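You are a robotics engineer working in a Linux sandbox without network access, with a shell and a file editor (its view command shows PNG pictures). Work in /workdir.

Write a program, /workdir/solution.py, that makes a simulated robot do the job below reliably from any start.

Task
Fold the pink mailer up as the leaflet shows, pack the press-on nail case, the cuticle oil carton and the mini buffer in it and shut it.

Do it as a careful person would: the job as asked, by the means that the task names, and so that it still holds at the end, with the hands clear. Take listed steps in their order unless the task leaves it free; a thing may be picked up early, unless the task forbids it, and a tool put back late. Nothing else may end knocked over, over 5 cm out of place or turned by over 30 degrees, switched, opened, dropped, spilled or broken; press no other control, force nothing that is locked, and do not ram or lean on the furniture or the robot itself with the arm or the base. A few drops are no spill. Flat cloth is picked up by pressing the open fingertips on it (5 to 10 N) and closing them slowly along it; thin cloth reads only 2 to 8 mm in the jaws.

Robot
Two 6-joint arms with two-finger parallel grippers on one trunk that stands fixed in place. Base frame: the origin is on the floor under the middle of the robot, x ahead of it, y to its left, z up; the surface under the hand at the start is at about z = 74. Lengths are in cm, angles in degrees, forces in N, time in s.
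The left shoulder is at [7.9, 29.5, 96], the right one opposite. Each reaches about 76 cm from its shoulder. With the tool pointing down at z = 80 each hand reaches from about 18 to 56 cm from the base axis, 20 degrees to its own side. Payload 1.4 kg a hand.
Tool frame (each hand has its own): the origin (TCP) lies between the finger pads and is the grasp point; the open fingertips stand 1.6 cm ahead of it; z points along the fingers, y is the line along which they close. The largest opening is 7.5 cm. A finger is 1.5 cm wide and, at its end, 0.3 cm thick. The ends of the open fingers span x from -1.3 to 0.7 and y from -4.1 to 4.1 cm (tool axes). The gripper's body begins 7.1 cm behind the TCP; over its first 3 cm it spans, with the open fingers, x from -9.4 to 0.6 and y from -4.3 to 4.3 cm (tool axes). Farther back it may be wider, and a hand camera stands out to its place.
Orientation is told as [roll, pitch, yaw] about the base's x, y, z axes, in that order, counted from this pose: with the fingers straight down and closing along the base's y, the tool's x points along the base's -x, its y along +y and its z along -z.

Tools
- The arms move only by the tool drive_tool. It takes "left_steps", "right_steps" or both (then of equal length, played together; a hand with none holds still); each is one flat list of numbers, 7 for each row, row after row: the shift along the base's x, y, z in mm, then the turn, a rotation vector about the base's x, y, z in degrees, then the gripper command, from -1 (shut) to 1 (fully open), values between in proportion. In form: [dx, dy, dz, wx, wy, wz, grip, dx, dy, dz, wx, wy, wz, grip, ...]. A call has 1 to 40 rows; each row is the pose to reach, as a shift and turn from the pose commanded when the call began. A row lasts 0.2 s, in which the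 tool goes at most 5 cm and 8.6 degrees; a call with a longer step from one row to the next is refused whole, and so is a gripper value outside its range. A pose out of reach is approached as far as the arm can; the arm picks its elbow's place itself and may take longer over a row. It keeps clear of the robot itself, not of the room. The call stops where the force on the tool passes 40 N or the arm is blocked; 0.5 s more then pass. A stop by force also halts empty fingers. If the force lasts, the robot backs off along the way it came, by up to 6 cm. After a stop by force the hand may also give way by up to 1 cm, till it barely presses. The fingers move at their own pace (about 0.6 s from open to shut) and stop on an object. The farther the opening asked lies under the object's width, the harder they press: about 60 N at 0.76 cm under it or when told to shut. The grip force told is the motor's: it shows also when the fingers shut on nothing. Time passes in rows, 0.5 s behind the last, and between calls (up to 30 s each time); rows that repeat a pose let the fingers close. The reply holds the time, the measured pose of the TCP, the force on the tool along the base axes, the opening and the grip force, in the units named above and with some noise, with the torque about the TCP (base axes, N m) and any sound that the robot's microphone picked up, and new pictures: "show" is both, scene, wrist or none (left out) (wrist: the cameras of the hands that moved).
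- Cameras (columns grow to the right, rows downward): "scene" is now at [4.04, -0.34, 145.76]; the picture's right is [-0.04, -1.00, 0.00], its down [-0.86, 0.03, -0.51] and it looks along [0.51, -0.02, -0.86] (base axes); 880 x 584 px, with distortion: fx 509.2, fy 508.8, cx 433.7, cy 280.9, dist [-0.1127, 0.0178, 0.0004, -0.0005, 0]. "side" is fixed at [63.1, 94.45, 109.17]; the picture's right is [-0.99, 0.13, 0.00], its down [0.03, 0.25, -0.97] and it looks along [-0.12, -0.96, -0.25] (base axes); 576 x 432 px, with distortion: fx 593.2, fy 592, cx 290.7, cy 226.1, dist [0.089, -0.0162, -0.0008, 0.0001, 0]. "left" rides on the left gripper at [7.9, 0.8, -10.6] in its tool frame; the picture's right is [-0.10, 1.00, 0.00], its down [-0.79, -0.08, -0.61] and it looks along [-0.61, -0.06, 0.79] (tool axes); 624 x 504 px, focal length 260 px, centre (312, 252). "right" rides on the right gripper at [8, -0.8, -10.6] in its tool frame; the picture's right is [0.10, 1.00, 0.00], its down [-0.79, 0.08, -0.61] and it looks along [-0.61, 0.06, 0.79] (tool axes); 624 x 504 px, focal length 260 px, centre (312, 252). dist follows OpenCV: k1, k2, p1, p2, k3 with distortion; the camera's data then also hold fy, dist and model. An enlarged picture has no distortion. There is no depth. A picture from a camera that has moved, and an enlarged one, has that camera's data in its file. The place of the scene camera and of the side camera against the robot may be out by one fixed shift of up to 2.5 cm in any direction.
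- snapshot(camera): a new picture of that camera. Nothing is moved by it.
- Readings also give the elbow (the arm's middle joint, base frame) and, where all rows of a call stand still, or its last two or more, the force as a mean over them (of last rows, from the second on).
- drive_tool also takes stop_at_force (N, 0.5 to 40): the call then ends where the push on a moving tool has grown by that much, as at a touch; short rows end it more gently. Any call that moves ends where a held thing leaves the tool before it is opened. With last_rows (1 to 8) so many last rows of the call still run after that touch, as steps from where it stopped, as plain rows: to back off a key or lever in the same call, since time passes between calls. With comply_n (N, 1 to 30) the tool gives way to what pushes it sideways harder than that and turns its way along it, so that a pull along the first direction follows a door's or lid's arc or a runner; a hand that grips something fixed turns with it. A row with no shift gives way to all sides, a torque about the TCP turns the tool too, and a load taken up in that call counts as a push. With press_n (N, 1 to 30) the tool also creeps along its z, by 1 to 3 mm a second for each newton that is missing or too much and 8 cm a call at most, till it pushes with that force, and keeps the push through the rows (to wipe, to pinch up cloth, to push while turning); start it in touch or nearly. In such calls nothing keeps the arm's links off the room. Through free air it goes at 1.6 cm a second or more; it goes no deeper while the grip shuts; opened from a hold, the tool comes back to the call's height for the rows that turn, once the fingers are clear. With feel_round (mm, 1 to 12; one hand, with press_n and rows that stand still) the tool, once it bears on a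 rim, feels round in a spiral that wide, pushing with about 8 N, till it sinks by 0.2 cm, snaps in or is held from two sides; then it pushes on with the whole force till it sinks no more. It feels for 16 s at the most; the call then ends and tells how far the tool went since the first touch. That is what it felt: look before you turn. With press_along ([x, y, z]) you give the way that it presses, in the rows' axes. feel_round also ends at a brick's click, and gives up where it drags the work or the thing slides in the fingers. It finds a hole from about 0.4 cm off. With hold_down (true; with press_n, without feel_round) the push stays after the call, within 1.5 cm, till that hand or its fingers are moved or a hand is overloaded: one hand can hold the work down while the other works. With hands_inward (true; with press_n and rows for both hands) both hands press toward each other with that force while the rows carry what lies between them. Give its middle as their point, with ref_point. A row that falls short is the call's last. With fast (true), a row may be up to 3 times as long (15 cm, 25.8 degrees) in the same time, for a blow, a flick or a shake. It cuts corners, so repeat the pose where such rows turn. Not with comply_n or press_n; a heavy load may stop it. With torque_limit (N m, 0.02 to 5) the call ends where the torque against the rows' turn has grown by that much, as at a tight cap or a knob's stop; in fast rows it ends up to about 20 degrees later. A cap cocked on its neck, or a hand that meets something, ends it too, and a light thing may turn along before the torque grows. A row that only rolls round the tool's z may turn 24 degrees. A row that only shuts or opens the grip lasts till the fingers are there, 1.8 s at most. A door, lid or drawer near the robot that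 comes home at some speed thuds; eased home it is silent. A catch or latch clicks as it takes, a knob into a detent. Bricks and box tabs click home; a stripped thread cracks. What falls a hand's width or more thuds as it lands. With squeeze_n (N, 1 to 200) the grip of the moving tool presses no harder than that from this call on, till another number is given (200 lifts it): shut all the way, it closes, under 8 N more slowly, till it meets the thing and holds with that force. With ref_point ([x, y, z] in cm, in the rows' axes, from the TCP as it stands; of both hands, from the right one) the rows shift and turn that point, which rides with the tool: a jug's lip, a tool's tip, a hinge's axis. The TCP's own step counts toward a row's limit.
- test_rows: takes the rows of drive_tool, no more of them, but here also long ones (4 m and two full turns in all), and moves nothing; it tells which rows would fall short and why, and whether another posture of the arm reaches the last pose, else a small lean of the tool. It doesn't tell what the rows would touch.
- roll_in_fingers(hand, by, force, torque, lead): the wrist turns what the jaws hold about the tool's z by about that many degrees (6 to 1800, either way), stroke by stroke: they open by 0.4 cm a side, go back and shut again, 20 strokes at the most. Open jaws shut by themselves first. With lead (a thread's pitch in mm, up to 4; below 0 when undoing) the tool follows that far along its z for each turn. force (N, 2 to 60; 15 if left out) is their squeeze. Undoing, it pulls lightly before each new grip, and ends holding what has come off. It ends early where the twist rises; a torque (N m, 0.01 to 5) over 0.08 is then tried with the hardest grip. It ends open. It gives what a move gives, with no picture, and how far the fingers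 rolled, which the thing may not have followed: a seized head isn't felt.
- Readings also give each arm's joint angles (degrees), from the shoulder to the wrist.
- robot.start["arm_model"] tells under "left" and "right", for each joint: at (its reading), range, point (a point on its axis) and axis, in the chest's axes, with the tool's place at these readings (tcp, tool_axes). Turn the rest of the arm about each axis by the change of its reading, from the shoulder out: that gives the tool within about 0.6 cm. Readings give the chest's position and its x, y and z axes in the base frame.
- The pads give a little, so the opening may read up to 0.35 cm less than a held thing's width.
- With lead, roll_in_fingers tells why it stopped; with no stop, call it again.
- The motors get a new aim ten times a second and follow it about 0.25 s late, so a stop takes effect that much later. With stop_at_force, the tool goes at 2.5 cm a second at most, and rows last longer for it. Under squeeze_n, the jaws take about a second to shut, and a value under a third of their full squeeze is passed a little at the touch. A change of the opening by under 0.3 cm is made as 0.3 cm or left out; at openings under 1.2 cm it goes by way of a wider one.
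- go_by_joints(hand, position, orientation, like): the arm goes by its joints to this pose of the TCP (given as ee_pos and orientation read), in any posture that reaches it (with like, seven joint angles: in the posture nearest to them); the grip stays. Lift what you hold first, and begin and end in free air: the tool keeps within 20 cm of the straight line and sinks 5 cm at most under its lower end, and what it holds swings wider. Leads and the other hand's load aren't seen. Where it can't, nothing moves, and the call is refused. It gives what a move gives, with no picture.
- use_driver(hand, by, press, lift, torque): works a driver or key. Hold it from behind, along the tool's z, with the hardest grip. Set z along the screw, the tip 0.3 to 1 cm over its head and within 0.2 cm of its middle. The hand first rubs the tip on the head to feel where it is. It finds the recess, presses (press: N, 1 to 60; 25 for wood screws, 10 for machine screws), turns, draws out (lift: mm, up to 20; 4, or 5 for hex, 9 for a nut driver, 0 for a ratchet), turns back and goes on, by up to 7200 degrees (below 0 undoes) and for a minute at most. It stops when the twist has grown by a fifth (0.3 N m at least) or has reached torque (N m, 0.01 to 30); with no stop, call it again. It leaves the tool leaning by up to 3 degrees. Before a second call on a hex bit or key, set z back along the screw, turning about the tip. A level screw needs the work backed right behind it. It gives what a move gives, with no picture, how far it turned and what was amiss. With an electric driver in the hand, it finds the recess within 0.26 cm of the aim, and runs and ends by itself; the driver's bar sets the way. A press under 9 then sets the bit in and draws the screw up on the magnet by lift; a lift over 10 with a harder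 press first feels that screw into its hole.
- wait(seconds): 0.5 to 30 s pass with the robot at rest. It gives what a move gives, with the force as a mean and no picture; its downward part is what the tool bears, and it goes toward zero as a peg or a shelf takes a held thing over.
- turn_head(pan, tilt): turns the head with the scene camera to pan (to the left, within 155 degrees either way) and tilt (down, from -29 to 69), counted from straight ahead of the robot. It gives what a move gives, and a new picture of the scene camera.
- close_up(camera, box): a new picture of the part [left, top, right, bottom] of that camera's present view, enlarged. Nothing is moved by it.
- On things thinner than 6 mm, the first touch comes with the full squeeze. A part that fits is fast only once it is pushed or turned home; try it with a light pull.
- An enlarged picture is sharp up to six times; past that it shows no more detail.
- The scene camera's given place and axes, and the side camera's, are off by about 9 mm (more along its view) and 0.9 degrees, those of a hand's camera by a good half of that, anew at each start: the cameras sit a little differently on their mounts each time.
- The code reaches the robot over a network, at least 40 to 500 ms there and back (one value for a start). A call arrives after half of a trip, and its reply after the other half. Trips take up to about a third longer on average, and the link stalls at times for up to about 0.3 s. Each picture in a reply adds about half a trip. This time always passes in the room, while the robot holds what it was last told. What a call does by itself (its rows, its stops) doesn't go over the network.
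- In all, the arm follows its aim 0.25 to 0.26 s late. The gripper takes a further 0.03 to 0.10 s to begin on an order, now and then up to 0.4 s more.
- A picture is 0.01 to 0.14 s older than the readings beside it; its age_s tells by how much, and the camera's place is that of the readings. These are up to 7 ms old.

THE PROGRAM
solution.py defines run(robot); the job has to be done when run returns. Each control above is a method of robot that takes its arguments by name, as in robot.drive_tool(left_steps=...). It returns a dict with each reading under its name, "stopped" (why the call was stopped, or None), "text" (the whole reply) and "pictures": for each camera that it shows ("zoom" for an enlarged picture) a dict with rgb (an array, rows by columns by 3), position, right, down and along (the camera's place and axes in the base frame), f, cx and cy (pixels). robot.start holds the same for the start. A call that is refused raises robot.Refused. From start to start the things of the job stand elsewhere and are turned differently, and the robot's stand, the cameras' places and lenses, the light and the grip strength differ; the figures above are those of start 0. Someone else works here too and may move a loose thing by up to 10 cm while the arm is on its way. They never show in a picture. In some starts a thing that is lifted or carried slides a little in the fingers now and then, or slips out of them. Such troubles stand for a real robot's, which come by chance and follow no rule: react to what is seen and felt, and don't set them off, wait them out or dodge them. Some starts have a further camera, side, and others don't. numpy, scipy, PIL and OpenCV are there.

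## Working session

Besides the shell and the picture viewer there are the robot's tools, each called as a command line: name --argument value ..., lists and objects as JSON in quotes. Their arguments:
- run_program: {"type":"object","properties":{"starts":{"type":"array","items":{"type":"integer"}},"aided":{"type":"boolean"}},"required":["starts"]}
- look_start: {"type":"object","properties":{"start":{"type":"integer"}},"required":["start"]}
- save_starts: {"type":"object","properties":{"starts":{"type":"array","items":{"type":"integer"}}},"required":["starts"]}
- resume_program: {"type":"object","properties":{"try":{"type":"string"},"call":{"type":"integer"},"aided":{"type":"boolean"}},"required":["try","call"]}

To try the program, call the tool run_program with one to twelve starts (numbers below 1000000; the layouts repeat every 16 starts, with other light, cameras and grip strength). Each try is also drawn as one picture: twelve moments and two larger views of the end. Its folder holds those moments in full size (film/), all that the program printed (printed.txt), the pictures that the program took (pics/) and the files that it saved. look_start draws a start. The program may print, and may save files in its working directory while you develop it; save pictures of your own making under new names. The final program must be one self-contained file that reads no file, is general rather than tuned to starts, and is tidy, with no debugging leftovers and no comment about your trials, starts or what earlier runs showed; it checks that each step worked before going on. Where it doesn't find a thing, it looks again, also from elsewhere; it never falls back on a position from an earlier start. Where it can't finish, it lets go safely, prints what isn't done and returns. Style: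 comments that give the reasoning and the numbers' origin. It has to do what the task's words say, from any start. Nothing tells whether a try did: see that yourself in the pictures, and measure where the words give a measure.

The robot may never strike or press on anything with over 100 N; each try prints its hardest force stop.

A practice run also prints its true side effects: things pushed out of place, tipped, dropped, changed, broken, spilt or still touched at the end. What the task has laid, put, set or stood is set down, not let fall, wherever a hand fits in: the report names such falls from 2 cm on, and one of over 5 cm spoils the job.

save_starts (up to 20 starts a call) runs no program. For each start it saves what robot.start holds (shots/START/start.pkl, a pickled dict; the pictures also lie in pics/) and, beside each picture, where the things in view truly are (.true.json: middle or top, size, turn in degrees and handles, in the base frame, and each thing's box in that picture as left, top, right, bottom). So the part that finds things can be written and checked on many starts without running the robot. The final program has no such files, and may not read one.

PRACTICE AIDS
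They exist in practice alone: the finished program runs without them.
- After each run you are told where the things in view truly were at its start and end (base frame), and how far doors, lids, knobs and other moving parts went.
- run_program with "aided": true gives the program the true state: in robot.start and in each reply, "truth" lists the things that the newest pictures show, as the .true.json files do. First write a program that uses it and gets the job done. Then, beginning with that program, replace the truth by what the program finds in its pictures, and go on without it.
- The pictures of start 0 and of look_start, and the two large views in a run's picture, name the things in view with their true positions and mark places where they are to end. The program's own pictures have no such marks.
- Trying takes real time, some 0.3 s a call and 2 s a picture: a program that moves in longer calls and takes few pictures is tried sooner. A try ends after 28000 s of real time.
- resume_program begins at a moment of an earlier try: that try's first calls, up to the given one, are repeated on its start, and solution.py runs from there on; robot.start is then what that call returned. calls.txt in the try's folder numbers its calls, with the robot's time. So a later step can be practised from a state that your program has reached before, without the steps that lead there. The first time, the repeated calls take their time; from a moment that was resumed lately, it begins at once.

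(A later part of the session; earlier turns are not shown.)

```bash
cd /workdir/src; cat a_geo.py b_arm.py c_rig.py d_model.py
```

```text
from collections import namedtuple
from itertools import product

import cv2
import numpy as np
from scipy.optimize import least_squares
from scipy.spatial.transform import Rotation

# ---------------------------------------------------------------- geometry (cm, degrees, N)

TABLE = 74.0
UP, ZERO = np.array([0.0, 0.0, 1.0]), np.zeros(3)
HANDS = ('left', 'right')
OTHER = {'left': 'right', 'right': 'left'}


def vec(*a):
    return np.array(a[0] if len(a) == 1 else a, float)


def norm(v):
    return np.linalg.norm(v, axis=-1)


def unit(v):
    return vec(v) / (norm(v)[..., None] + 1e-12)


def dot(a, b):
    return (a * b).sum(-1)


def cos(deg):
    return np.cos(np.radians(deg))


def sin(deg):
    return np.sin(np.radians(deg))


def atan2(y, x):
    return np.degrees(np.arctan2(y, x))


def wrap(deg, period=360):
    return (deg + period / 2) % period - period / 2


def spin(w):
    """The rotation matrix of a rotation vector."""
    return Rotation.from_rotvec(w, degrees=True).as_matrix()


def rot(axis, deg):
    return spin(unit(axis) * deg)


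def rotvec(R):
    return Rotation.from_matrix(R).as_rotvec(degrees=True)


def axes(z, x):
    """Tool axes with the fingers along z and the camera's side as near to x as can be."""
    z = unit(z)
    x = unit(x - z * dot(x, z)[..., None])
    return np.stack([x, np.cross(z, x), z], -1)


def project(cam, P):
    P = np.atleast_2d(P) - cam['position']
    depth = P @ cam['along']
    x, y = P @ cam['right'] / depth, P @ cam['down'] / depth
    if 'dist' in cam:
        k1, k2, p1, p2, k3 = cam['dist']
        r = x * x + y * y
        k = 1 + k1 * r + k2 * r * r + k3 * r ** 3
        x, y = x * k + 2 * p1 * x * y + p2 * (r + 2 * x * x), y * k + p1 * (r + 2 * y * y) + 2 * p2 * x * y
    return np.stack([cam['f'] * x + cam['cx'], cam.get('fy', cam['f']) * y + cam['cy']], -1)


class Failed(Exception):
    """A step did not work; the text says which."""


# ---------------------------------------------------------------- the arms

# Link lengths and joint ranges as robot.start['arm_model'] gives them; the left arm mirrors the right.
MIRROR = {'right': 1, 'left': -1}
FOOT = {'right': vec(6, -30, 96), 'left': vec(6, 30, 96)}
UPPER_ARM, FOREARM, FOREARM_BEND, WRIST = 26.4, 25.22, 13.76, 7.39
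TCP_FROM_WRIST = vec(4.39, 0, 16.63)
RANGES = vec([(-148, 173), (-88, 118), (2, 175), (-88, 88), (2, 178), (-118, 118)])
STIFFNESS = vec(75, 75, 78, 12, 13, 12)  # N m a radian: the joints' torque over their lag while the hand presses
TIP = 1.6
WIDE = 7.5


def arm_plane(azimuth):
    """The way out from the shoulder, and the way across the arm's plane."""
    out = np.stack([cos(azimuth), sin(azimuth), 0 * azimuth], -1)
    return out, np.cross(UP, out)


def dipped(out, deg):
    return out * cos(deg)[..., None] - UP * sin(deg)[..., None]


def ik(hand, P, R):
    """Joint angles for TCP poses, the degrees left to the nearest limit, and shoulder, elbow and wrist joints."""
    wrist = P - R @ TCP_FROM_WRIST
    azimuth = atan2(wrist[..., 1] - FOOT[hand][1], wrist[..., 0] - FOOT[hand][0])
    out, across = arm_plane(azimuth)
    x, z = R[..., 0], R[..., 2]
    pitch = atan2(-z[..., 2], dot(z, out))
    swing = np.degrees(np.arcsin(np.clip(dot(z, across), -1, 1)))
    shoulder, knuckle = FOOT[hand] + 2 * out, wrist - WRIST * dipped(out, pitch)
    span = norm(knuckle - shoulder)

    def angle_between(a, b, opposite):
        return np.degrees(np.arccos(np.clip((a * a + b * b - opposite ** 2) / (2 * a * b), -1, 1)))
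    q2 = 90 - atan2((knuckle - shoulder)[..., 2], dot(knuckle - shoulder, out)) - angle_between(UPPER_ARM, span, FOREARM)
    q3 = 180 - angle_between(UPPER_ARM, FOREARM, span) + FOREARM_BEND
    x0, m = -dipped(out, pitch - 90), MIRROR[hand]
    q = np.stack([m * azimuth, q2, q3, pitch - q2 - q3 + 90, 90 - m * swing, m * atan2(dot(np.cross(x0, x), z), dot(x0, x))], -1)
    # A straight elbow is a limit too: a centimetre of reach left counts as 8 degrees.
    margin = np.minimum(np.minimum(q - RANGES[:, 0], RANGES[:, 1] - q).min(-1), 8 * (UPPER_ARM + FOREARM - span))
    return q, margin, (shoulder, shoulder + UPPER_ARM * dipped(out, q2 - 90), knuckle, wrist)


def fk(hand, q):
    m = MIRROR[hand]
    out, across = arm_plane(m * q[..., 0])
    forearm = q[..., 1] + q[..., 2] - 90
    pitch, swing, roll = forearm + q[..., 3], (m * (90 - q[..., 4]))[..., None], m * q[..., 5:]
    wrist = (FOOT[hand] + 2 * out + UPPER_ARM * dipped(out, q[..., 1] - 90)
             + FOREARM * dipped(out, forearm - FOREARM_BEND) + WRIST * dipped(out, pitch))
    z, x0 = dipped(out, pitch) * cos(swing) + across * sin(swing), -dipped(out, pitch - 90)
    R = axes(z, x0 * cos(roll) + np.cross(z, x0) * sin(roll))
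    return wrist + R @ TCP_FROM_WRIST, R


def give(hand, q, push):
    """By how many degrees the joints yield when the fingertips push with a force."""
    P, R = fk(hand, q[..., None, :] + 0.1 * np.eye(7, 6))
    tips = P + TIP * R[..., 2]
    levers = (tips[..., :6, :] - tips[..., 6:, :]) / 100 / np.radians(0.1)
    return np.degrees(dot(levers, push[..., None, :]) / STIFFNESS)


def hand_balls():
    """Balls that fill a hand, as the pictures show it: x, y, z, radius, and the side to which each opens."""
    # A finger is a plate that widens at 45 degrees away from the camera, toward its 'heel', and thickens to 2.4 cm.
    levels = [(1.35, .3, -.4, 2), (0.2, .55, -1.7, 2), (-1.1, .75, -2.9, 3), (-2.4, 1.2, -4, 4), (-3.7, 1.7, -5, 4), (-5.2, 2.3, -8.6, 6)]
    balls = [(x, s * t / 2, z, t / 2, s) for z, t, heel, n in levels for x in np.linspace(.6 - t / 2, heel, n) for s in (-1, 1)]
    fingers = len(balls)
    balls += [(x, y, -7.5, 1.4, 0) for x in (-.7, -3.3, -5.9, -8.5) for y in (-3, -1, 1, 3)]
    balls += [(-4.4, 0, z, 3, 0) for z in (-10.5, -13, -15.5, -18)]
    balls += [(8.5, 0, -12, 2.3, 0), (5, 0, -12.4, .9, 0), (3, 0, -12.4, .9, 0), (1, 0, -12.4, .9, 0)]
    return vec(balls), fingers


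BALLS, FINGER_BALLS = hand_balls()
END_BALLS = 8


def body(hand, P, R, opening):
    """Middles and radii of balls that fill hand and arm, and the degrees left to the joints' limits."""
    _, margin, (shoulder, elbow, knuckle, wrist) = ik(hand, P, R)
    local = BALLS[:, :3] + (np.asarray(opening)[..., None] * BALLS[:, 4] / 2)[..., None] * vec(0, 1, 0)
    back = unit(np.cross(wrist - knuckle, np.cross(UP, wrist - FOOT[hand])))
    arm = [wrist + 5.5 * back, knuckle + 4 * back] + [knuckle + (elbow - knuckle) * k for k in np.linspace(0, 1, 6)]
    arm.append((shoulder + elbow) / 2)
    X = np.concatenate([P[..., None, :] + local @ np.swapaxes(R, -1, -2), np.stack(arm, -2)], -2)
    return X, np.r_[BALLS[:, 3], 3.4, 3.4, 4.2, 4.2, 4.4, 4.6, 5, 5.5, 5.5], margin


def fingertip(R, opening, toward):
    """From the TCP to the end of the gripping face of the finger that is farther toward a direction."""
    return R[..., 2] * TIP + R[..., 1] * (np.sign(dot(R[..., 1], toward)) * opening / 2)[..., None]


def corner_drop(R):
    """How far the lower corner of a leaning finger's 1.2 cm wide end lies under its middle."""
    return 0.6 * np.abs(R[..., 2, 0])[..., None] * UP


# ---------------------------------------------------------------- moving

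# Friction stops each joint this far short of its aim (read off aim and arrival in free moves, less a sixth).
SLACK = vec(0.28, 1.15, 0.85, 1.1, 1.0, 0.9)
# A pose to reach (None keeps the last), the force of the fingertips there, and the mailer as it then is.
Step = namedtuple('Step', 'p R jaws push mailer', defaults=(None, None, None, ZERO, None))


class Hand:
    """What is known of one hand. Poses are true ones: readings put right by what its camera last saw."""

    def __init__(self, name, reading):
        self.name = name
        self.shift, self.turn = np.zeros(3), np.eye(3)
        self.mounts = []
        self.holding = None
        self.read(reading)
        self.jaws = self.opening
        self.resume()

    def read(self, reading):
        turned = Rotation.from_euler('xyz', reading[self.name + '_orientation'], degrees=True).as_matrix()
        self.raw = vec(reading[self.name + '_ee_pos']), turned @ np.diag([-1.0, 1.0, -1.0])
        self.opening = reading[self.name + '_opening']
        self.force = vec(reading[self.name + '_ft_force'])

    def resume(self):
        """After a stop the robot's aim is where the hand is."""
        self.joints, self.heading, self.push = ik(self.name, *self.raw)[0], np.zeros(6), ZERO

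    @property
    def pose(self):
        return self.raw[0] + self.shift, self.turn @ self.raw[1]

    @property
    def aim(self):
        p, R = fk(self.name, self.joints)
        return p + self.shift, self.turn @ R

    def command(self, p, R, push):
        q = ik(self.name, p - self.shift, self.turn.T @ R)[0]
        self.heading = np.clip(self.heading + (q - self.joints) / 0.15, -1, 1)
        self.joints, self.push = q, push
        return self.commanded()

    def commanded(self):
        """Each joint is led by its slack and by what it yields to the push, so that the hand keeps its pose."""
        return fk(self.name, self.joints + SLACK * self.heading + give(self.name, self.joints, self.push))


class Rig:
    """The robot's calls, and the newest readings."""

    def __init__(self, robot):
        self.robot = robot
        self.hands = {name: Hand(name, robot.start) for name in HANDS}
        self.reply = robot.start

    def call(self, name, **args):
        self.reply = getattr(self.robot, name)(**args)
        for hand in self.hands.values():
            if hand.name + '_ee_pos' in self.reply:
                hand.read(self.reply)
        return self.reply

    def picture(self, camera):
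        return self.call('snapshot', camera=camera)['pictures'][camera]

    def move(self, name, steps, stride=2.5, rest=0, **options):
        """Drive through steps, by stride cm a row at most; 3.5 N of push are a centimetre. True if nothing stopped the hand."""
        hand = self.hands[name]
        rows = [(*hand.commanded(), 0)]
        for step in steps:
            (p, R), push = hand.aim, hand.push
            shift, turn = (ZERO if step.p is None else step.p - p), (ZERO if step.R is None else rotvec(step.R @ R.T))
            hand.jaws = hand.jaws if step.jaws is None else step.jaws
            n = int(max(norm(shift + (step.push - push) / 3.5) / stride, norm(turn) / 7) - 1e-3) + 1
            for k in np.arange(1, n + 1) / n:
                (a, Ra, _), (b, Rb) = rows[-1], hand.command(p + shift * k, spin(turn * k) @ R, push + (step.push - push) * k)
                w = rotvec(Rb @ Ra.T)
                parts = int(max(norm(b - a) / 4.9, norm(w) / 8.5)) + 1
                rows += [(a + (b - a) * j, spin(w * j) @ Ra, hand.jaws) for j in np.arange(1, parts + 1) / parts]
        rows += rows[-1:] * rest
        for first in range(0, len(rows) - 1, 40):
            p0, R0, _ = rows[first]
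            numbers = [float(v) for p, R, jaws in rows[first + 1:first + 41]
                       for v in (*(10 * (p - p0)), *rotvec(R @ R0.T), np.clip(2 * jaws / WIDE - 1, -1, 1))]
            reply = self.call('drive_tool', **{name + '_steps': numbers}, **options)
            if reply['stopped'] or 'out of reach' in reply['text']:
                hand.resume()
                return False
        return True

    def go(self, name, p=None, R=None, jaws=None, push=ZERO, **options):
        return self.move(name, [Step(p, R, jaws, push)], **options)

    def settle(self, name, step, within=0.2, tries=2):
        """Add what the hand still lacks of a pose to its aim."""
        hand = self.hands[name]
        for _ in range(tries):
            p, R = hand.pose
            error = rotvec(step.R @ R.T)
            if norm(step.p - p) < within and norm(error) < 2.5:
                break
            self.go(name, hand.aim[0] + 0.9 * (step.p - p), spin(0.7 * error) @ hand.aim[1], push=hand.push)


# ---------------------------------------------------------------- the mailer

CARD = 0.3


def blank():
    """Panel -> (parent, a point of its crease, the way out from it, outline), measured on the flat blank.

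    u runs to the right and v to the back, from the middle of the base.
    """
    def box(u0, u1, v0, v1):
        return [(u0, v0), (u1, v0), (u1, v1), (u0, v1)]
    tuck = [(-8.17, 23.6), (8.17, 23.6), (8.17, 27.5), (6.4, 29.3), (-6.4, 29.3), (-8.17, 27.5)]
    ear = [(9.5, 6.1), (14.95, 6.1), (14.95, 10.3), (12.35, 11.75), (9.5, 11.75)]
    wing = [(8.73 + 5.27 * k, 12.4 + 5.0 * k ** 1.8) for k in np.linspace(0, 1, 6)] + [(14, 21.1), (8.73, 23)]
    inner = [(16.82, -5.6), (22.85, -5.3), (22.85, 5.3), (16.82, 5.6)]
    panels = {'base': (None, (0, 0), (1, 0), box(-9.82, 9.82, -5.9, 5.9)),
              'front': ('base', (0, -5.9), (0, -1), box(-9.48, 9.48, -12.2, -5.9)),
              'back': ('base', (0, 5.9), (0, 1), box(-9.48, 9.48, 5.9, 12.2)),
              'lid': ('back', (0, 12.2), (0, 1), box(-8.73, 8.73, 12.2, 23.6)),
              'tuck': ('lid', (0, 23.6), (0, 1), tuck)}
    for side, s in (('R', 1), ('L', -1)):
        for name, parent, crease, outline in (('fear', 'front', 9.5, [(u, -v) for u, v in ear]), ('bear', 'back', 9.5, ear),
                                              ('wing', 'lid', 8.73, wing), ('outer', 'base', 9.82, box(9.82, 16.12, -5.9, 5.9)),
                                              ('top', 'outer' + side, 16.12, box(16.12, 16.82, -5.6, 5.6)),
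                                              ('inner', 'top' + side, 16.82, inner)):
            panels[name + side] = parent, (s * crease, 0), (s, 0), [(s * u, v) for u, v in outline]
    return panels


def half_planes(outline):
    """Inward normals and offsets of a convex outline's sides."""
    P = vec(outline)
    N = unit((np.roll(P, -1, 0) - P)[:, ::-1] * (-1, 1))
    N *= np.sign(dot(P.mean(0) - P, N))[:, None]
    return N.T, dot(P, N)


PANELS = blank()
SIDES = {name: half_planes(panel[3]) for name, panel in PANELS.items()}
SIGN = {'R': 1, 'L': -1}


def springs_back_to(bend):
    """The angle at which a crease rests after it was bent this far (a line through measured pairs)."""
    return 0.62 * max(bend - 14, 0)


def bend_for(rest):
    return rest / 0.62 + 14


def crease_torque(length, bend, rest=0):
    """N cm that hold a crease of this length at an angle: elastic near its rest, and softer where it yields."""
    return 0.019 * length * min(bend - rest, bend - springs_back_to(bend))


class Mailer:
    """The middle and turn of the base, and the angle of every crease."""

    def __init__(self, centre, yaw, **angles):
        self.centre, self.yaw = vec(centre[0], centre[1], TABLE), yaw
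        self.angle = {name: angles.get(name, 0.0) for name in PANELS}
        self.R = rot(UP, yaw)
        self.u, self.v = self.R[:, 0], self.R[:, 1]
        self.frames = {'base': (self.R, self.centre + UP * CARD / 2)}

    def but(self, **angles):
        return Mailer(self.centre, self.yaw, **{**self.angle, **angles})

    def moved(self, centre, yaw):
        return Mailer(centre, yaw, **self.angle)

    def at(self, u, v, z=0.0):
        return self.centre + self.R @ vec(u, v, z)

    def local(self, p):
        return (p - self.centre) @ self.R

    def frame(self, name):
        """Turn and shift that take a panel from the flat blank to where it is."""
        if name not in self.frames:
            parent, crease, out, _ = PANELS[name]
            R, t = self.frame(parent)
            Q = R @ rot((out[1], -out[0], 0), self.angle[name])
            self.frames[name] = Q, t + (R - Q) @ vec(*crease, 0)
        return self.frames[name]

    def on(self, name, uv, over=0.0):
        """Where points of the blank are, so far over the middle of the card."""
        R, t = self.frame(name)
        return t + vec(uv) @ R[:, :2].T + over * R[:, 2]

    def across(self, name):
        """The way from a panel's crease to its free edge, and the way that it faces."""
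        R = self.frame(name)[0]
        return R @ vec(*PANELS[name][2], 0), R[:, 2]

    def crease(self, name):
        """A point of a panel's crease, the way out from it on the flat, and the way that the panel first rises."""
        parent, point, out, _ = PANELS[name]
        R = self.frame(parent)[0]
        return self.on(parent, point), R @ vec(*out, 0), R[:, 2]

    def outline(self, name):
        return self.on(name, PANELS[name][3])

    def beside(self, name, X):
        """How far points lie outside a panel's outline (below 0: inside), and how far over its middle."""
        R, t = self.frame(name)
        L, (N, offset) = (X - t) @ R, SIDES[name]
        return (offset - L[..., :2] @ N).max(-1), L[..., 2]

    def gap(self, name, X):
        outside, over = self.beside(name, X)
        return np.hypot(np.maximum(outside, 0), over) - CARD / 2
```

```bash
cd /workdir/src; cat e_see.py f_plan.py g_ways.py
```

```text
# ---------------------------------------------------------------- seeing the mailer

def edge_samples(pitch=0.7):
    """Points along the blank's cut edges and creases: panel's number, place, direction, and 1 on a crease."""
    rows = []
    for k, (name, (parent, crease, out, outline)) in enumerate(PANELS.items()):
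        for a, b in zip(vec(outline), np.roll(outline, -1, 0)):
            def along(point, way):
                return abs((a - point) @ way) + abs((b - point) @ way) < 0.02
            if not any(child[0] == name and along(*child[1:3]) for child in PANELS.values()):
                n = max(1, round(norm(b - a) / pitch))
                rows += [(k, *(a + (b - a) * (i + .5) / n), *unit(b - a), bool(parent) and along(crease, out)) for i in range(n)]
    return vec(rows)


def carried_by(name):
    return {name}.union(*[carried_by(child) for child, panel in PANELS.items() if panel[0] == name])


SAMPLES = edge_samples()
MOVES_WITH = {name: np.isin(SAMPLES[:, 0], [list(PANELS).index(n) for n in carried_by(name)]) for name in PANELS}


def card_depth(mailer, eye, X):
    """Where the rays from the eye through X first meet card, as a share of the way to X (inf: nowhere)."""
    first = np.full(len(X), np.inf)
    for name, (N, offset) in SIDES.items():
        R, t = mailer.frame(name)
        start, rays = (eye - t) @ R, (X - eye) @ R
        k = (np.sign(start[2]) * CARD / 2 - start[2]) / (rays[:, 2] + 1e-9)
        hit = (k > 0) & ((start[:2] + k[:, None] * rays[:, :2]) @ N > offset).all(1)
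        first = np.where(hit, np.minimum(first, k), first)
    return first


def colours(rgb, blur=0.9):
    """Pinkness, yellowness and lightness. As logarithms they change by a mere constant with light and colour cast."""
    r, g, b = np.moveaxis(np.log(cv2.GaussianBlur(rgb.astype(np.float32), (0, 0), blur) + 12), -1, 0)
    return r + b - 2 * g, r - b, (r + g + b) / 3


class View:
    """A picture made ready for fitting. turn (about the pivot) and shift put its camera's place right."""

    def __init__(self, picture, pivot=None, balls=()):
        self.given, self.rgb = picture, picture['rgb']
        self.pivot = picture['position'] if pivot is None else pivot
        self.turn, self.shift = np.eye(3), np.zeros(3)
        self.pink, _, self.light = colours(self.rgb)
        self.blind = np.zeros_like(self.pink)
        ring = np.outer(cos(np.arange(0, 360, 30)), picture['right']) + np.outer(sin(np.arange(0, 360, 30)), picture['down'])
        for X, r in balls:
            ray = X - picture['position']
            if ray @ picture['along'] > max(0.45 * norm(ray), r):
                cv2.fillConvexPoly(self.blind, np.int32(project(picture, X + 1.15 * r * ring)), 1)

    @property
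    def camera(self):
        return {**self.given, 'position': self.pivot + self.turn @ (self.given['position'] - self.pivot) + self.shift,
                **{k: self.turn @ self.given[k] for k in ('right', 'down', 'along')}}

    def edges(self, mailer):
        """The model's edges in sight: sample, place, pixel, normal in the picture (off the card), and if on the outline."""
        cam = self.camera
        eye, (X, T) = cam['position'], np.zeros((2, len(SAMPLES), 3))
        for k, name in enumerate(PANELS):
            (R, t), i = mailer.frame(name), SAMPLES[:, 0] == k
            X[i] = t + SAMPLES[i, 1:3] @ R[:, :2].T + R[:, 2] * np.sign((eye - t) @ R[:, 2]) * CARD / 2
            T[i] = SAMPLES[i, 3:5] @ R[:, :2].T
        px = project(cam, X)
        i = np.flatnonzero((unit(X - eye) @ cam['along'] > 0.45) & (px > 4).all(1) & (px + 5 < self.pink.shape[::-1]).all(1))
        X, T, px = X[i], T[i], px[i]
        side = unit(np.cross(X - eye, T))
        here, one, other = card_depth(mailer, eye, np.r_[X, X + side * .45, X - side * .45]).reshape(3, -1)
        seen = (here > 1 - 0.35 / norm(X - eye)) & np.isfinite(np.minimum(one, other))
        side *= np.where(np.isfinite(other), 1, -1)[:, None]
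        N = unit((project(cam, X + T * .1) - px)[:, ::-1] * (-1, 1))
        N *= np.sign(dot(project(cam, X + side * .1) - px, N))[:, None]
        return i[seen], X[seen], px[seen], N[seen], np.isinf(np.maximum(one, other))[seen]

    def evidence(self, px, N, rim, reach, step, half):
        """How much like the expected edge the picture looks (0 to 1) at each offset along the normals; nan where hidden."""
        k = max(2, round(half / step))
        offsets = np.arange(-reach - k, reach + k + 1) * step

        def profile(image, slides=(-.7, 0, .7), border=cv2.BORDER_REPLICATE):
            lines = [px[:, None] + N[:, None] * offsets[:, None] + N[:, None, ::-1] * (-s * k * step, s * k * step) for s in slides]
            return np.mean([cv2.remap(image, np.float32(m), None, cv2.INTER_LINEAR, borderMode=border, borderValue=1) for m in lines], 0)

        def change(values, by):
            return values[:, k - by:len(offsets) - k - by] - values[:, k + by:len(offsets) - k + by]
        pink, light = profile(self.pink), profile(self.light)
        # The outline is where the pink ends; an edge in front of other card is a step or a dark line in the lightness.
        furrow = (light[:, :-2 * k] + light[:, 2 * k:]) / 2 - light[:, k:-k]
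        line = np.maximum(np.abs(change(light, 1)) / .16, furrow / .08) * (np.abs(change(pink, k)) < .25)
        strength = np.maximum(np.where(rim[:, None], change(pink, k // 2) / .09, line), 0) ** 2
        likeness = strength / (1 + strength) * np.where(rim, 1, .6)[:, None]
        return np.where(profile(self.blind, (0,), cv2.BORDER_CONSTANT)[:, k:-k] < .01, likeness, np.nan)


def best_offsets(J, likeness, prior, wide, rng):
    """The changes z (in units of their spread) that bring the edges, which move by J z, onto what looks like them."""
    n, rows, z = likeness.shape[1] // 2, np.arange(len(J)), np.zeros(J.shape[1])
    cover = np.eye(len(z))
    for blur in (6, 5, 4, 3, 2.5, 2) if wide else ():
        soft = cv2.GaussianBlur(cv2.dilate(np.float32(likeness), np.ones((1, int(blur) * 2 - 1))), (31, 1), blur / 1.5)
        soft, Z = np.pad(soft, ((0, 0), (1, 1)), constant_values=.1), rng.multivariate_normal(z, cover, 1500)
        score = soft[rows, np.clip(np.rint(Z @ J.T) + n + 1, 0, 2 * n + 2).astype(int)].sum(1) - 1.5 * dot(Z + prior, Z + prior)
        best = Z[np.argsort(-score)[:60]]
        z, cover = best.mean(0), np.cov(best.T) * 1.3 + 1e-4 * np.eye(len(z))
    offsets = np.arange(-n, n + 1)
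    for width in np.geomspace(min(6, n / 2.5), 1.5, 8):
        near = np.exp(-.5 * ((offsets - (J @ z)[:, None]) / width) ** 2)
        pull = near * likeness ** 2
        aim = pull @ offsets / (pull.sum(1) + 1e-9)
        weight = pull.sum(1) / (pull.sum(1) + 0.05 * near.sum(1) + 1e-9) / (4 * max(width, 2) ** 2)
        H = J.T @ (J * weight[:, None]) + np.eye(len(z))
        z = np.linalg.solve(H, J.T @ (weight * aim) - prior)
    return z, np.sqrt(np.diag(np.linalg.inv(H)))


def fit(view, mailer, turn=0, shift=0, place=0, yaw=0, reach=2.5, **creases):
    """Fit the camera, the base and the creases to a picture; the arguments tell how unsure each is.

    Gives the mailer, the share of its outline that was found, and how unsure the creases still are.
    """
    spread = vec([turn] * 3 + [shift] * 3 + [place] * 2 + [yaw] + list(creases.values())) + 1e-3
    total, rng = 0 * spread, np.random.default_rng(0)
    for search in (reach, 1.0, 0.4):
        i, X, px, N, rim = view.edges(mailer)
        if len(i) < 12:
            return mailer, 0.0, creases
        cam = view.camera
        scale = cam['f'] / np.median((X - cam['position']) @ cam['along'])
        step = max(0.6, 0.06 * scale)
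        n = int(search * scale / step) + 2
        likeness = view.evidence(px, N, rim, n, step, 0.25 * scale)
        G = np.stack([dot(project(cam, X + e * .05) - px, N) / .05 for e in np.eye(3)], 1) / step

        def about(point):
            return np.radians(np.cross(X - point, G))
        J = [-about(view.pivot + view.shift), -G, G[:, :2], about(mailer.centre)[:, 2:]]
        for name in creases:
            point, out, up = mailer.crease(name)
            J.append((about(point) @ np.cross(out, up) * MOVES_WITH[name][i])[:, None])
        J = np.hstack(J) * spread
        z, left = best_offsets(J, np.nan_to_num(likeness, nan=.1), total / spread, search > 1.5, rng)
        d = z * spread
        total += d
        view.turn, view.shift = spin(d[:3]) @ view.turn, view.shift + d[3:6]
        mailer = mailer.moved(mailer.centre[:2] + d[6:8], mailer.yaw + d[8])
        mailer = mailer.but(**{name: mailer.angle[name] + a for name, a in zip(creases, d[9:])})
    found = likeness[np.arange(len(i)), np.clip(np.rint(J @ z) + n, 0, 2 * n).astype(int)][rim]
    return mailer, (found > .4).sum() / max(np.isfinite(found).sum(), 12), dict(zip(creases, (left * spread)[9:]))


def mount_error(picture, p, R, opening):
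    """The shift of a hand's camera (tool axes) that puts the open fingertips where it shows them; None if unclear."""
    tips, found = p + vec([(0.6, s * (opening / 2 + .15), TIP) for s in (-1, 1)]) @ R.T, []
    red = cv2.GaussianBlur(picture['rgb'][..., 0].astype(np.float32), (0, 0), 0.7)
    for x, y in np.int32(project(picture, tips)):
        window = red[y - 30:y + 45, x - 30:x + 30]
        ground, finger = np.median(window[:8]), np.percentile(window, 5)
        dark = cv2.morphologyEx(np.uint8(window < .55 * finger + .45 * ground), cv2.MORPH_OPEN, np.ones((3, 3)))
        n, labels = cv2.connectedComponents(dark)
        rows, columns = np.nonzero(labels == 1 + np.argmax(np.bincount(labels[-1], minlength=n + 1)[1:]))
        if ground < 1.7 * finger + 10 or len(rows) < 100 or rows.min() < 3 or (rows <= rows.min() + 3).sum() > 45:
            return None
        found.append((x - 30 + columns[rows <= rows.min() + 2].mean(), y - 30.5 + rows.min()))
    best = least_squares(lambda d: (project({**picture, 'position': picture['position'] + R @ d}, tips) - found).ravel(), np.zeros(3))
    return best.x if np.abs(best.fun).max() < 2.5 and norm(best.x) < 2 else None


# ---------------------------------------------------------------- planning

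ROOMY = 2.5                                      # more clearance than this is no better
CHEST = vec(-50, -50, 79.5), vec(16.1, 50, 85.4)  # the plate under the arms, which the robot guards
PARKED = {name: fk(name, vec(-70, 10, 85, 70, 90, 0)) for name in HANDS}  # out at the sides, out of the head's view
# A hand is steered by its fingertips, so they need less margin than the wrist, and may touch what they work on.
NEAR_TIP = np.r_[np.clip(1.3 + 0.2 * BALLS[:, 2], 0, 1.3), np.zeros(9)]
AT_WORK = np.r_[np.where(BALLS[:, 2] > -2.5, 3.5, NEAR_TIP[:len(BALLS)]), np.zeros(9)]


def ball_gaps(X, r, Y, s):
    """The least gap between each set of balls X[i] and the balls Y."""
    squares = dot(X, X)[..., None] + dot(Y, Y) - 2 * X @ Y.T
    return (np.sqrt(np.maximum(squares, 0)) - s - r[:, None]).min((-1, -2))


class Space:
    """Where an arm may be: inside its limits, and clear of robot, table, mailer and whatever else stands there."""

    def __init__(self):
        self.things = []

    def room(self, hand, P, R, jaws, mailer, touching=(), other=None):
        """The clearance of poses in cm; 6 degrees to a joint's limit count as one."""
        X, r, margin = body(hand, P, R, jaws)
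        off = np.maximum(CHEST[0] - X, X - CHEST[1])
        gap = np.minimum(norm(np.maximum(off, 0)) + np.minimum(off.max(-1), 0),
                         X[..., 2] - TABLE + (AT_WORK if 'table' in touching else NEAR_TIP))
        for thing in self.things:
            gap = np.minimum(gap, thing.gap(X))
        for name in PANELS:
            # Panels that lie flat are part of the table.
            if mailer.outline(name)[:, 2].max() > TABLE + 0.5:
                gap = np.minimum(gap, mailer.gap(name, X) + (AT_WORK if name in touching else NEAR_TIP))
        room = np.minimum((gap - r).min(-1), margin / 6 - 0.5)
        return room if other is None else np.minimum(room, ball_gaps(X, r, *other) - 1)

    def rate(self, hand, steps, touching):
        """The least clearance along the steps for each of the choices that they hold."""
        room = np.minimum(np.min([ik(hand, step.p, step.R)[1] for step in steps], 0) / 6 - 0.5, ROOMY)
        for step in steps:
            i = np.flatnonzero(room > -0.5)
            P, R = step.p[i], step.R[i]
            room[i] = np.minimum(room[i], self.room(hand, P, R, step.jaws, step.mailer, touching))
            if norm(step.push).max() > 8:
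                # The command, which leads a pushing hand, has to be in reach too.
                q = ik(hand, P, R)[0]
                q = q + give(hand, q, (step.push + 0 * step.p)[i])
                room[i] = np.minimum(room[i], np.minimum(q - RANGES[:, 0], RANGES[:, 1] - q).min(-1) / 3 - 0.5)
        return room

    def route(self, hand, start, goal, jaws, mailer, other, touching=()):
        """Poses that lead from one pose to another through free air, and their least clearance."""
        def lifted(pose, rise, back):
            p, R = pose
            return [(p + rise * k * (UP * (1 - back) - R[:, 2] * back), R) for k in (.25, .5, .75, 1)]
        lifts = [(0, 0), (4, 0), (4, 1), (9, 0), (9, 1)]
        vias = list(product((0, 6, 13, 22), (0, 0.35, 0.75)))
        parked, best = ik(hand, *PARKED[hand])[0], None
        for first, last, (rise, inward) in sorted(product(lifts, lifts, vias), key=lambda c: c[0][0] + c[1][0] + c[2][0] + 25 * c[2][1]):
            up, down = lifted(start, *first), lifted(goal, *last)[::-1]
            a, b = ik(hand, *up[-1])[0], ik(hand, *down[0])[0]
            p, R = fk(hand, (a + b) / 2 * (1 - inward) + parked * inward)
            via, k = ik(hand, p + rise * UP, R)[0], np.linspace(0, 1, 2 + int(np.abs(b - a).max() / 7 + rise / 2 + 10 * inward))[:, None]
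            poses = up + list(zip(*fk(hand, a + (b - a) * k + 4 * k * (1 - k) * (via - (a + b) / 2)))) + down + [goal]
            P, R = map(np.array, zip(*poses))
            room = self.room(hand, P, R, jaws, mailer, touching, other)
            # The ends are as close to things as the work needs; from there the clearance has to grow.
            wanted = np.min([np.full(len(P), 2.0)] + [room[i] + 0.3 * norm(P - P[i]) for i in (0, -1)], 0)
            lack = (wanted - room).max() + max(0.0, -room.min())
            if best is None or lack < best[0] - 0.1:
                best = lack, poses, room.min()
            if best[0] < 0.25:
                break
        return best[1:]


def turns(out, leans, tilts, twists):
    """Tool axes in the mailer's frame, and a cost: leaning toward out and along the crease, closing along out."""
    out = vec(*out, 0)
    lean, tilt, twist = vec(list(product(leans, tilts, twists))).T
    along = np.cross(UP, out)
    R = spin(np.outer(lean, along)) @ spin(np.outer(tilt, out)) @ spin(np.outer(twist, UP)) @ axes(-UP, along)
    return R, np.abs(lean - leans[0]) / 80 + np.abs(tilt) / 80 + np.abs(wrap(twist, 180)) / 200


def leaning(leans, headings=8, rolls=12):
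    """Tool axes that lean by these angles in every direction and are rolled every way, and their leans."""
    lean, heading, roll = vec([c for c in product(leans, np.arange(headings) * 360 / headings, np.arange(rolls) * 360 / rolls)
                               if c[0] or not c[1]]).T
    return spin(arm_plane(heading)[0] * lean[:, None]) @ spin(np.outer(roll, UP)) @ axes(-UP, vec(1, 0, 0)), lean


class Way:
    """A piece of work and the ways to do it. steps(mailer, turn, spot) gives its poses, for one choice or for many."""

    def __init__(self, steps, turned, spots, touching, cost=0.0):
        self.steps, self.touching = steps, touching
        self.turn, self.cost = np.repeat(turned[0], len(spots), 0), np.repeat(turned[1], len(spots)) + cost
        self.spot = np.tile(vec(spots), (len(turned[0]), 1))


class Plan:
    """One way, the hand that takes it, and the other hand's hold."""

    def __init__(self, way, i, hand, hold, room, score):
        self.way, self.i, self.hand, self.hold, self.room, self.score = way, i, hand, hold, room, score

    def steps(self, mailer):
        return list(self.way.steps(mailer, self.way.turn[self.i], self.way.spot[self.i]))


def choose(space, mailer, ways, holds, held=None):
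    """The best pair of a way to work and a hold for the other hand. held is a hold that a hand has already."""
    best = None
    for way, hand in product(ways, HANDS):
        steps = list(way.steps(mailer, way.turn, way.spot))
        room = space.rate(hand, steps, way.touching)
        order = [i for i in np.argsort(way.cost - room)[:25] if room[i] > -0.5]
        if not order or (best and room[order[0]] - way.cost[order[0]] <= best.score):
            continue
        if not holds:
            best = Plan(way, order[0], hand, None, room[order[0]], room[order[0]] - way.cost[order[0]])
            continue
        other, states, options = OTHER[hand], [step.mailer for step in (steps[0], steps[len(steps) // 2], steps[-1])], []
        for hold in holds:
            last = list(hold.steps(mailer, hold.turn, hold.spot))[-1]
            rooms = space.rate(other, [last._replace(mailer=state) for state in states], hold.touching)
            costs = hold.cost - 0.8 * (np.arange(len(rooms)) == held.i if held and held.way is hold and held.hand == other else 0)
            options += [(rooms[j], costs[j], hold, j, last.p[j], last.R[j], last.jaws) for j in np.argsort(costs - rooms)[:400] if rooms[j] > -0.5]
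        if not options:
            continue
        rooms, costs, kinds, numbers, P, R, jaws = map(np.array, zip(*options))
        Y, s, _ = body(other, P, R, jaws)
        for i in order:
            bound = np.minimum(rooms, room[i]) - costs - way.cost[i]
            j = np.flatnonzero(bound > (best.score + 0.05 if best else -9))
            if len(j):
                X = np.concatenate([body(hand, step.p[i], step.R[i], step.jaws)[0][::2] for step in steps[::2] + steps[-1:]])
                gaps = np.minimum(ball_gaps(np.float32(Y[j]), s, np.float32(X), np.resize(s[::2], len(X))) - 1.2, np.minimum(rooms[j], room[i]))
                k = np.argmax(gaps - costs[j])
                score = gaps[k] - costs[j[k]] - way.cost[i]
                if not best or score > best.score:
                    best = Plan(way, i, hand, Plan(kinds[j[k]], numbers[j[k]], other, None, gaps[k], 0), gaps[k], score)
    return best


# ---------------------------------------------------------------- ways to handle card

FLIP_JAWS = 4.5
GRIP_OF_TABLE = 0.65  # friction of card on the table, from the force while dragging
# Places on the free edges for a finger, clear of the thumb notch and of the tabs.
EDGE = {'front': [(u, -12.2) for u in (-7, -4, 4, 7)],
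        **{'inner' + side: [(s * 22.85, 0)] for side, s in SIGN.items()},
        **{'wing' + side: [(s * 14, 19)] for side, s in SIGN.items()}}


def press_on(spots, force=22, drag_to=None):
    """Shut fingertips stand on card that lies on the table, to hold it or to drag it along."""
    def steps(mailer, turn, spot):
        R = mailer.R @ turn
        p = mailer.on('base', spot, CARD / 2) - R[..., 2] * TIP + corner_drop(R)
        yield Step(p + 4 * UP, R, 0, ZERO, mailer)
        yield Step(p + UP, R, 0, ZERO, mailer)
        yield Step(p, R, 0, -force * UP, mailer)
        for k in () if drag_to is None else (0, 0.5, 1):
            shift = drag_to.centre - mailer.centre
            yield Step(p + k * shift, R, 0, force * (GRIP_OF_TABLE * unit(shift) - UP), mailer.moved(mailer.centre + k * shift, mailer.yaw))
    R, lean = leaning((0, 11, 22, 32))
    return Way(steps, (R, 0.7 * (lean / 32) ** 2), spots, ('table',))


def flip_up(name,lean=12,FLIP_JAWS=4.5,F=11,arc=((20, 1), (40, .75), (60, .4))):
    """The outer finger's pad slides against a flat edge, bears hard on it, and carries it up by friction."""
    def steps(mailer, turn, spot):
        R, out = mailer.R @ turn, mailer.crease(name)[1]
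        offset = corner_drop(R) - fingertip(R, FLIP_JAWS, out) - CARD / 2 * UP
        p = mailer.on(name, spot) * (1, 1, 0) + (TABLE + CARD / 2) * UP + offset
        yield Step(p + out + 4 * UP, R, FLIP_JAWS, ZERO, mailer)
        yield Step(p + out + 0.8 * UP, R, FLIP_JAWS, ZERO, mailer)
        yield Step(p + out, R, FLIP_JAWS, -6 * UP, mailer)
        yield Step(p, R, FLIP_JAWS, -6 * UP - F * out, mailer)
        yield Step(p, R, FLIP_JAWS, -F * out, mailer)
        for angle, force in arc:
            state = mailer.but(**{name: angle})
            yield Step(state.on(name, spot) + offset, R, FLIP_JAWS, -force * F * out, state)
    return Way(steps, turns(PANELS[name][2], (lean,), (0, -12, 12, -24, 24, -34, 34), (0, 180)), EDGE[name], ('table', name))


def bearing(mailer, name, spot, R, jaws=0, depth=1.6):
    """Where the TCP is when a finger bears on a panel's outer face, so far in from its free edge.

    While the panel is flatter than the finger, it is the edge that lies on the finger.
    """
    edge, out = mailer.on(name, spot, -CARD / 2), mailer.crease(name)[1]
    along, face = mailer.across(name)
    finger = -R[..., 2]
    tip = edge - depth * np.where(dot(finger, face)[..., None] > 0, finger, along)
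    tip[..., 2] = np.maximum(tip[..., 2], TABLE + 0.4 + corner_drop(R)[..., 2])
    return tip - fingertip(R, jaws, out)


def sweep_over(name, bend, length, lever):
    """Shut fingertips go under a raised panel and push it round its level crease."""
    def steps(mailer, turn, spot):
        R, out = mailer.R @ turn, mailer.crease(name)[1]
        p = bearing(mailer, name, spot, R) + 1.5 * out
        yield Step(p + 4 * UP, R, 0, ZERO, mailer)
        yield Step(p, R, 0, ZERO, mailer)
        for angle in np.linspace(mailer.angle[name], bend, 8):
            state = mailer.but(**{name: angle})
            push = state.across(name)[1] * crease_torque(length, angle, mailer.angle[name]) / lever
            yield Step(bearing(state, name, spot, R), R, 0, push, state)
    return Way(steps, turns(PANELS[name][2], (30, 15, 42), (0, -18, 18, -36, 36), (0, 180, 30, -30, 150, 210)), EDGE[name], ('table', name))


def pinch(mailer, name, turn, spot):
    """The pose of a hand whose fingertips reach to a spot of a panel; turn is given in the panel's frame."""
    R = mailer.frame(name)[0] @ turn
    return mailer.on(name, spot) - TIP * R[..., 2], R


def in_plane(name, slants):
    """Tool axes, in a panel's frame, that come over its free edge and close on its faces, and their cost."""
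    out = vec(*PANELS[name][2], 0)
    slant, side = vec(list(product(slants, (1, -1)))).T
    return spin(np.outer(slant, UP)) @ axes(-out + 0 * side[:, None], np.outer(side, np.cross(UP, out))), np.abs(slant) / 100


def z_fold(bend, wing, share):
    """The right wing, pinched, carries the lid's crease round the back wall's arc while the lid stays rather flat."""
    def steps(mailer, turn, spot):
        p, R = pinch(mailer, 'wingR', turn, spot)
        yield Step(p - 5 * R[..., 2], R, 3.5, ZERO, mailer)
        yield Step(p, R, 3.5, ZERO, mailer)
        for back in np.linspace(mailer.angle['back'], bend, 9):
            state = mailer.but(back=back, lid=(share - 1) * back, wingR=wing)
            push = state.across('back')[1] * (crease_torque(19, back) + crease_torque(17.5, (1 - share) * back)) / 6.3
            yield Step(*pinch(state, 'wingR', turn, spot), 0, push, state)
    return Way(steps, in_plane('wingR', (0, -15, 15, -30, 30, -45, 45)), [(10.6, 18.5)], ('wingR',), abs(wing - 85) / 60 + abs(share - 0.2))


ON_BASE = press_on(list(product((-7, -3.5, 0, 3.5, 7), (-3, 0, 3))))
ON_LID = press_on(list(product((-4, 0, 3), (10, 15, 19))))
```

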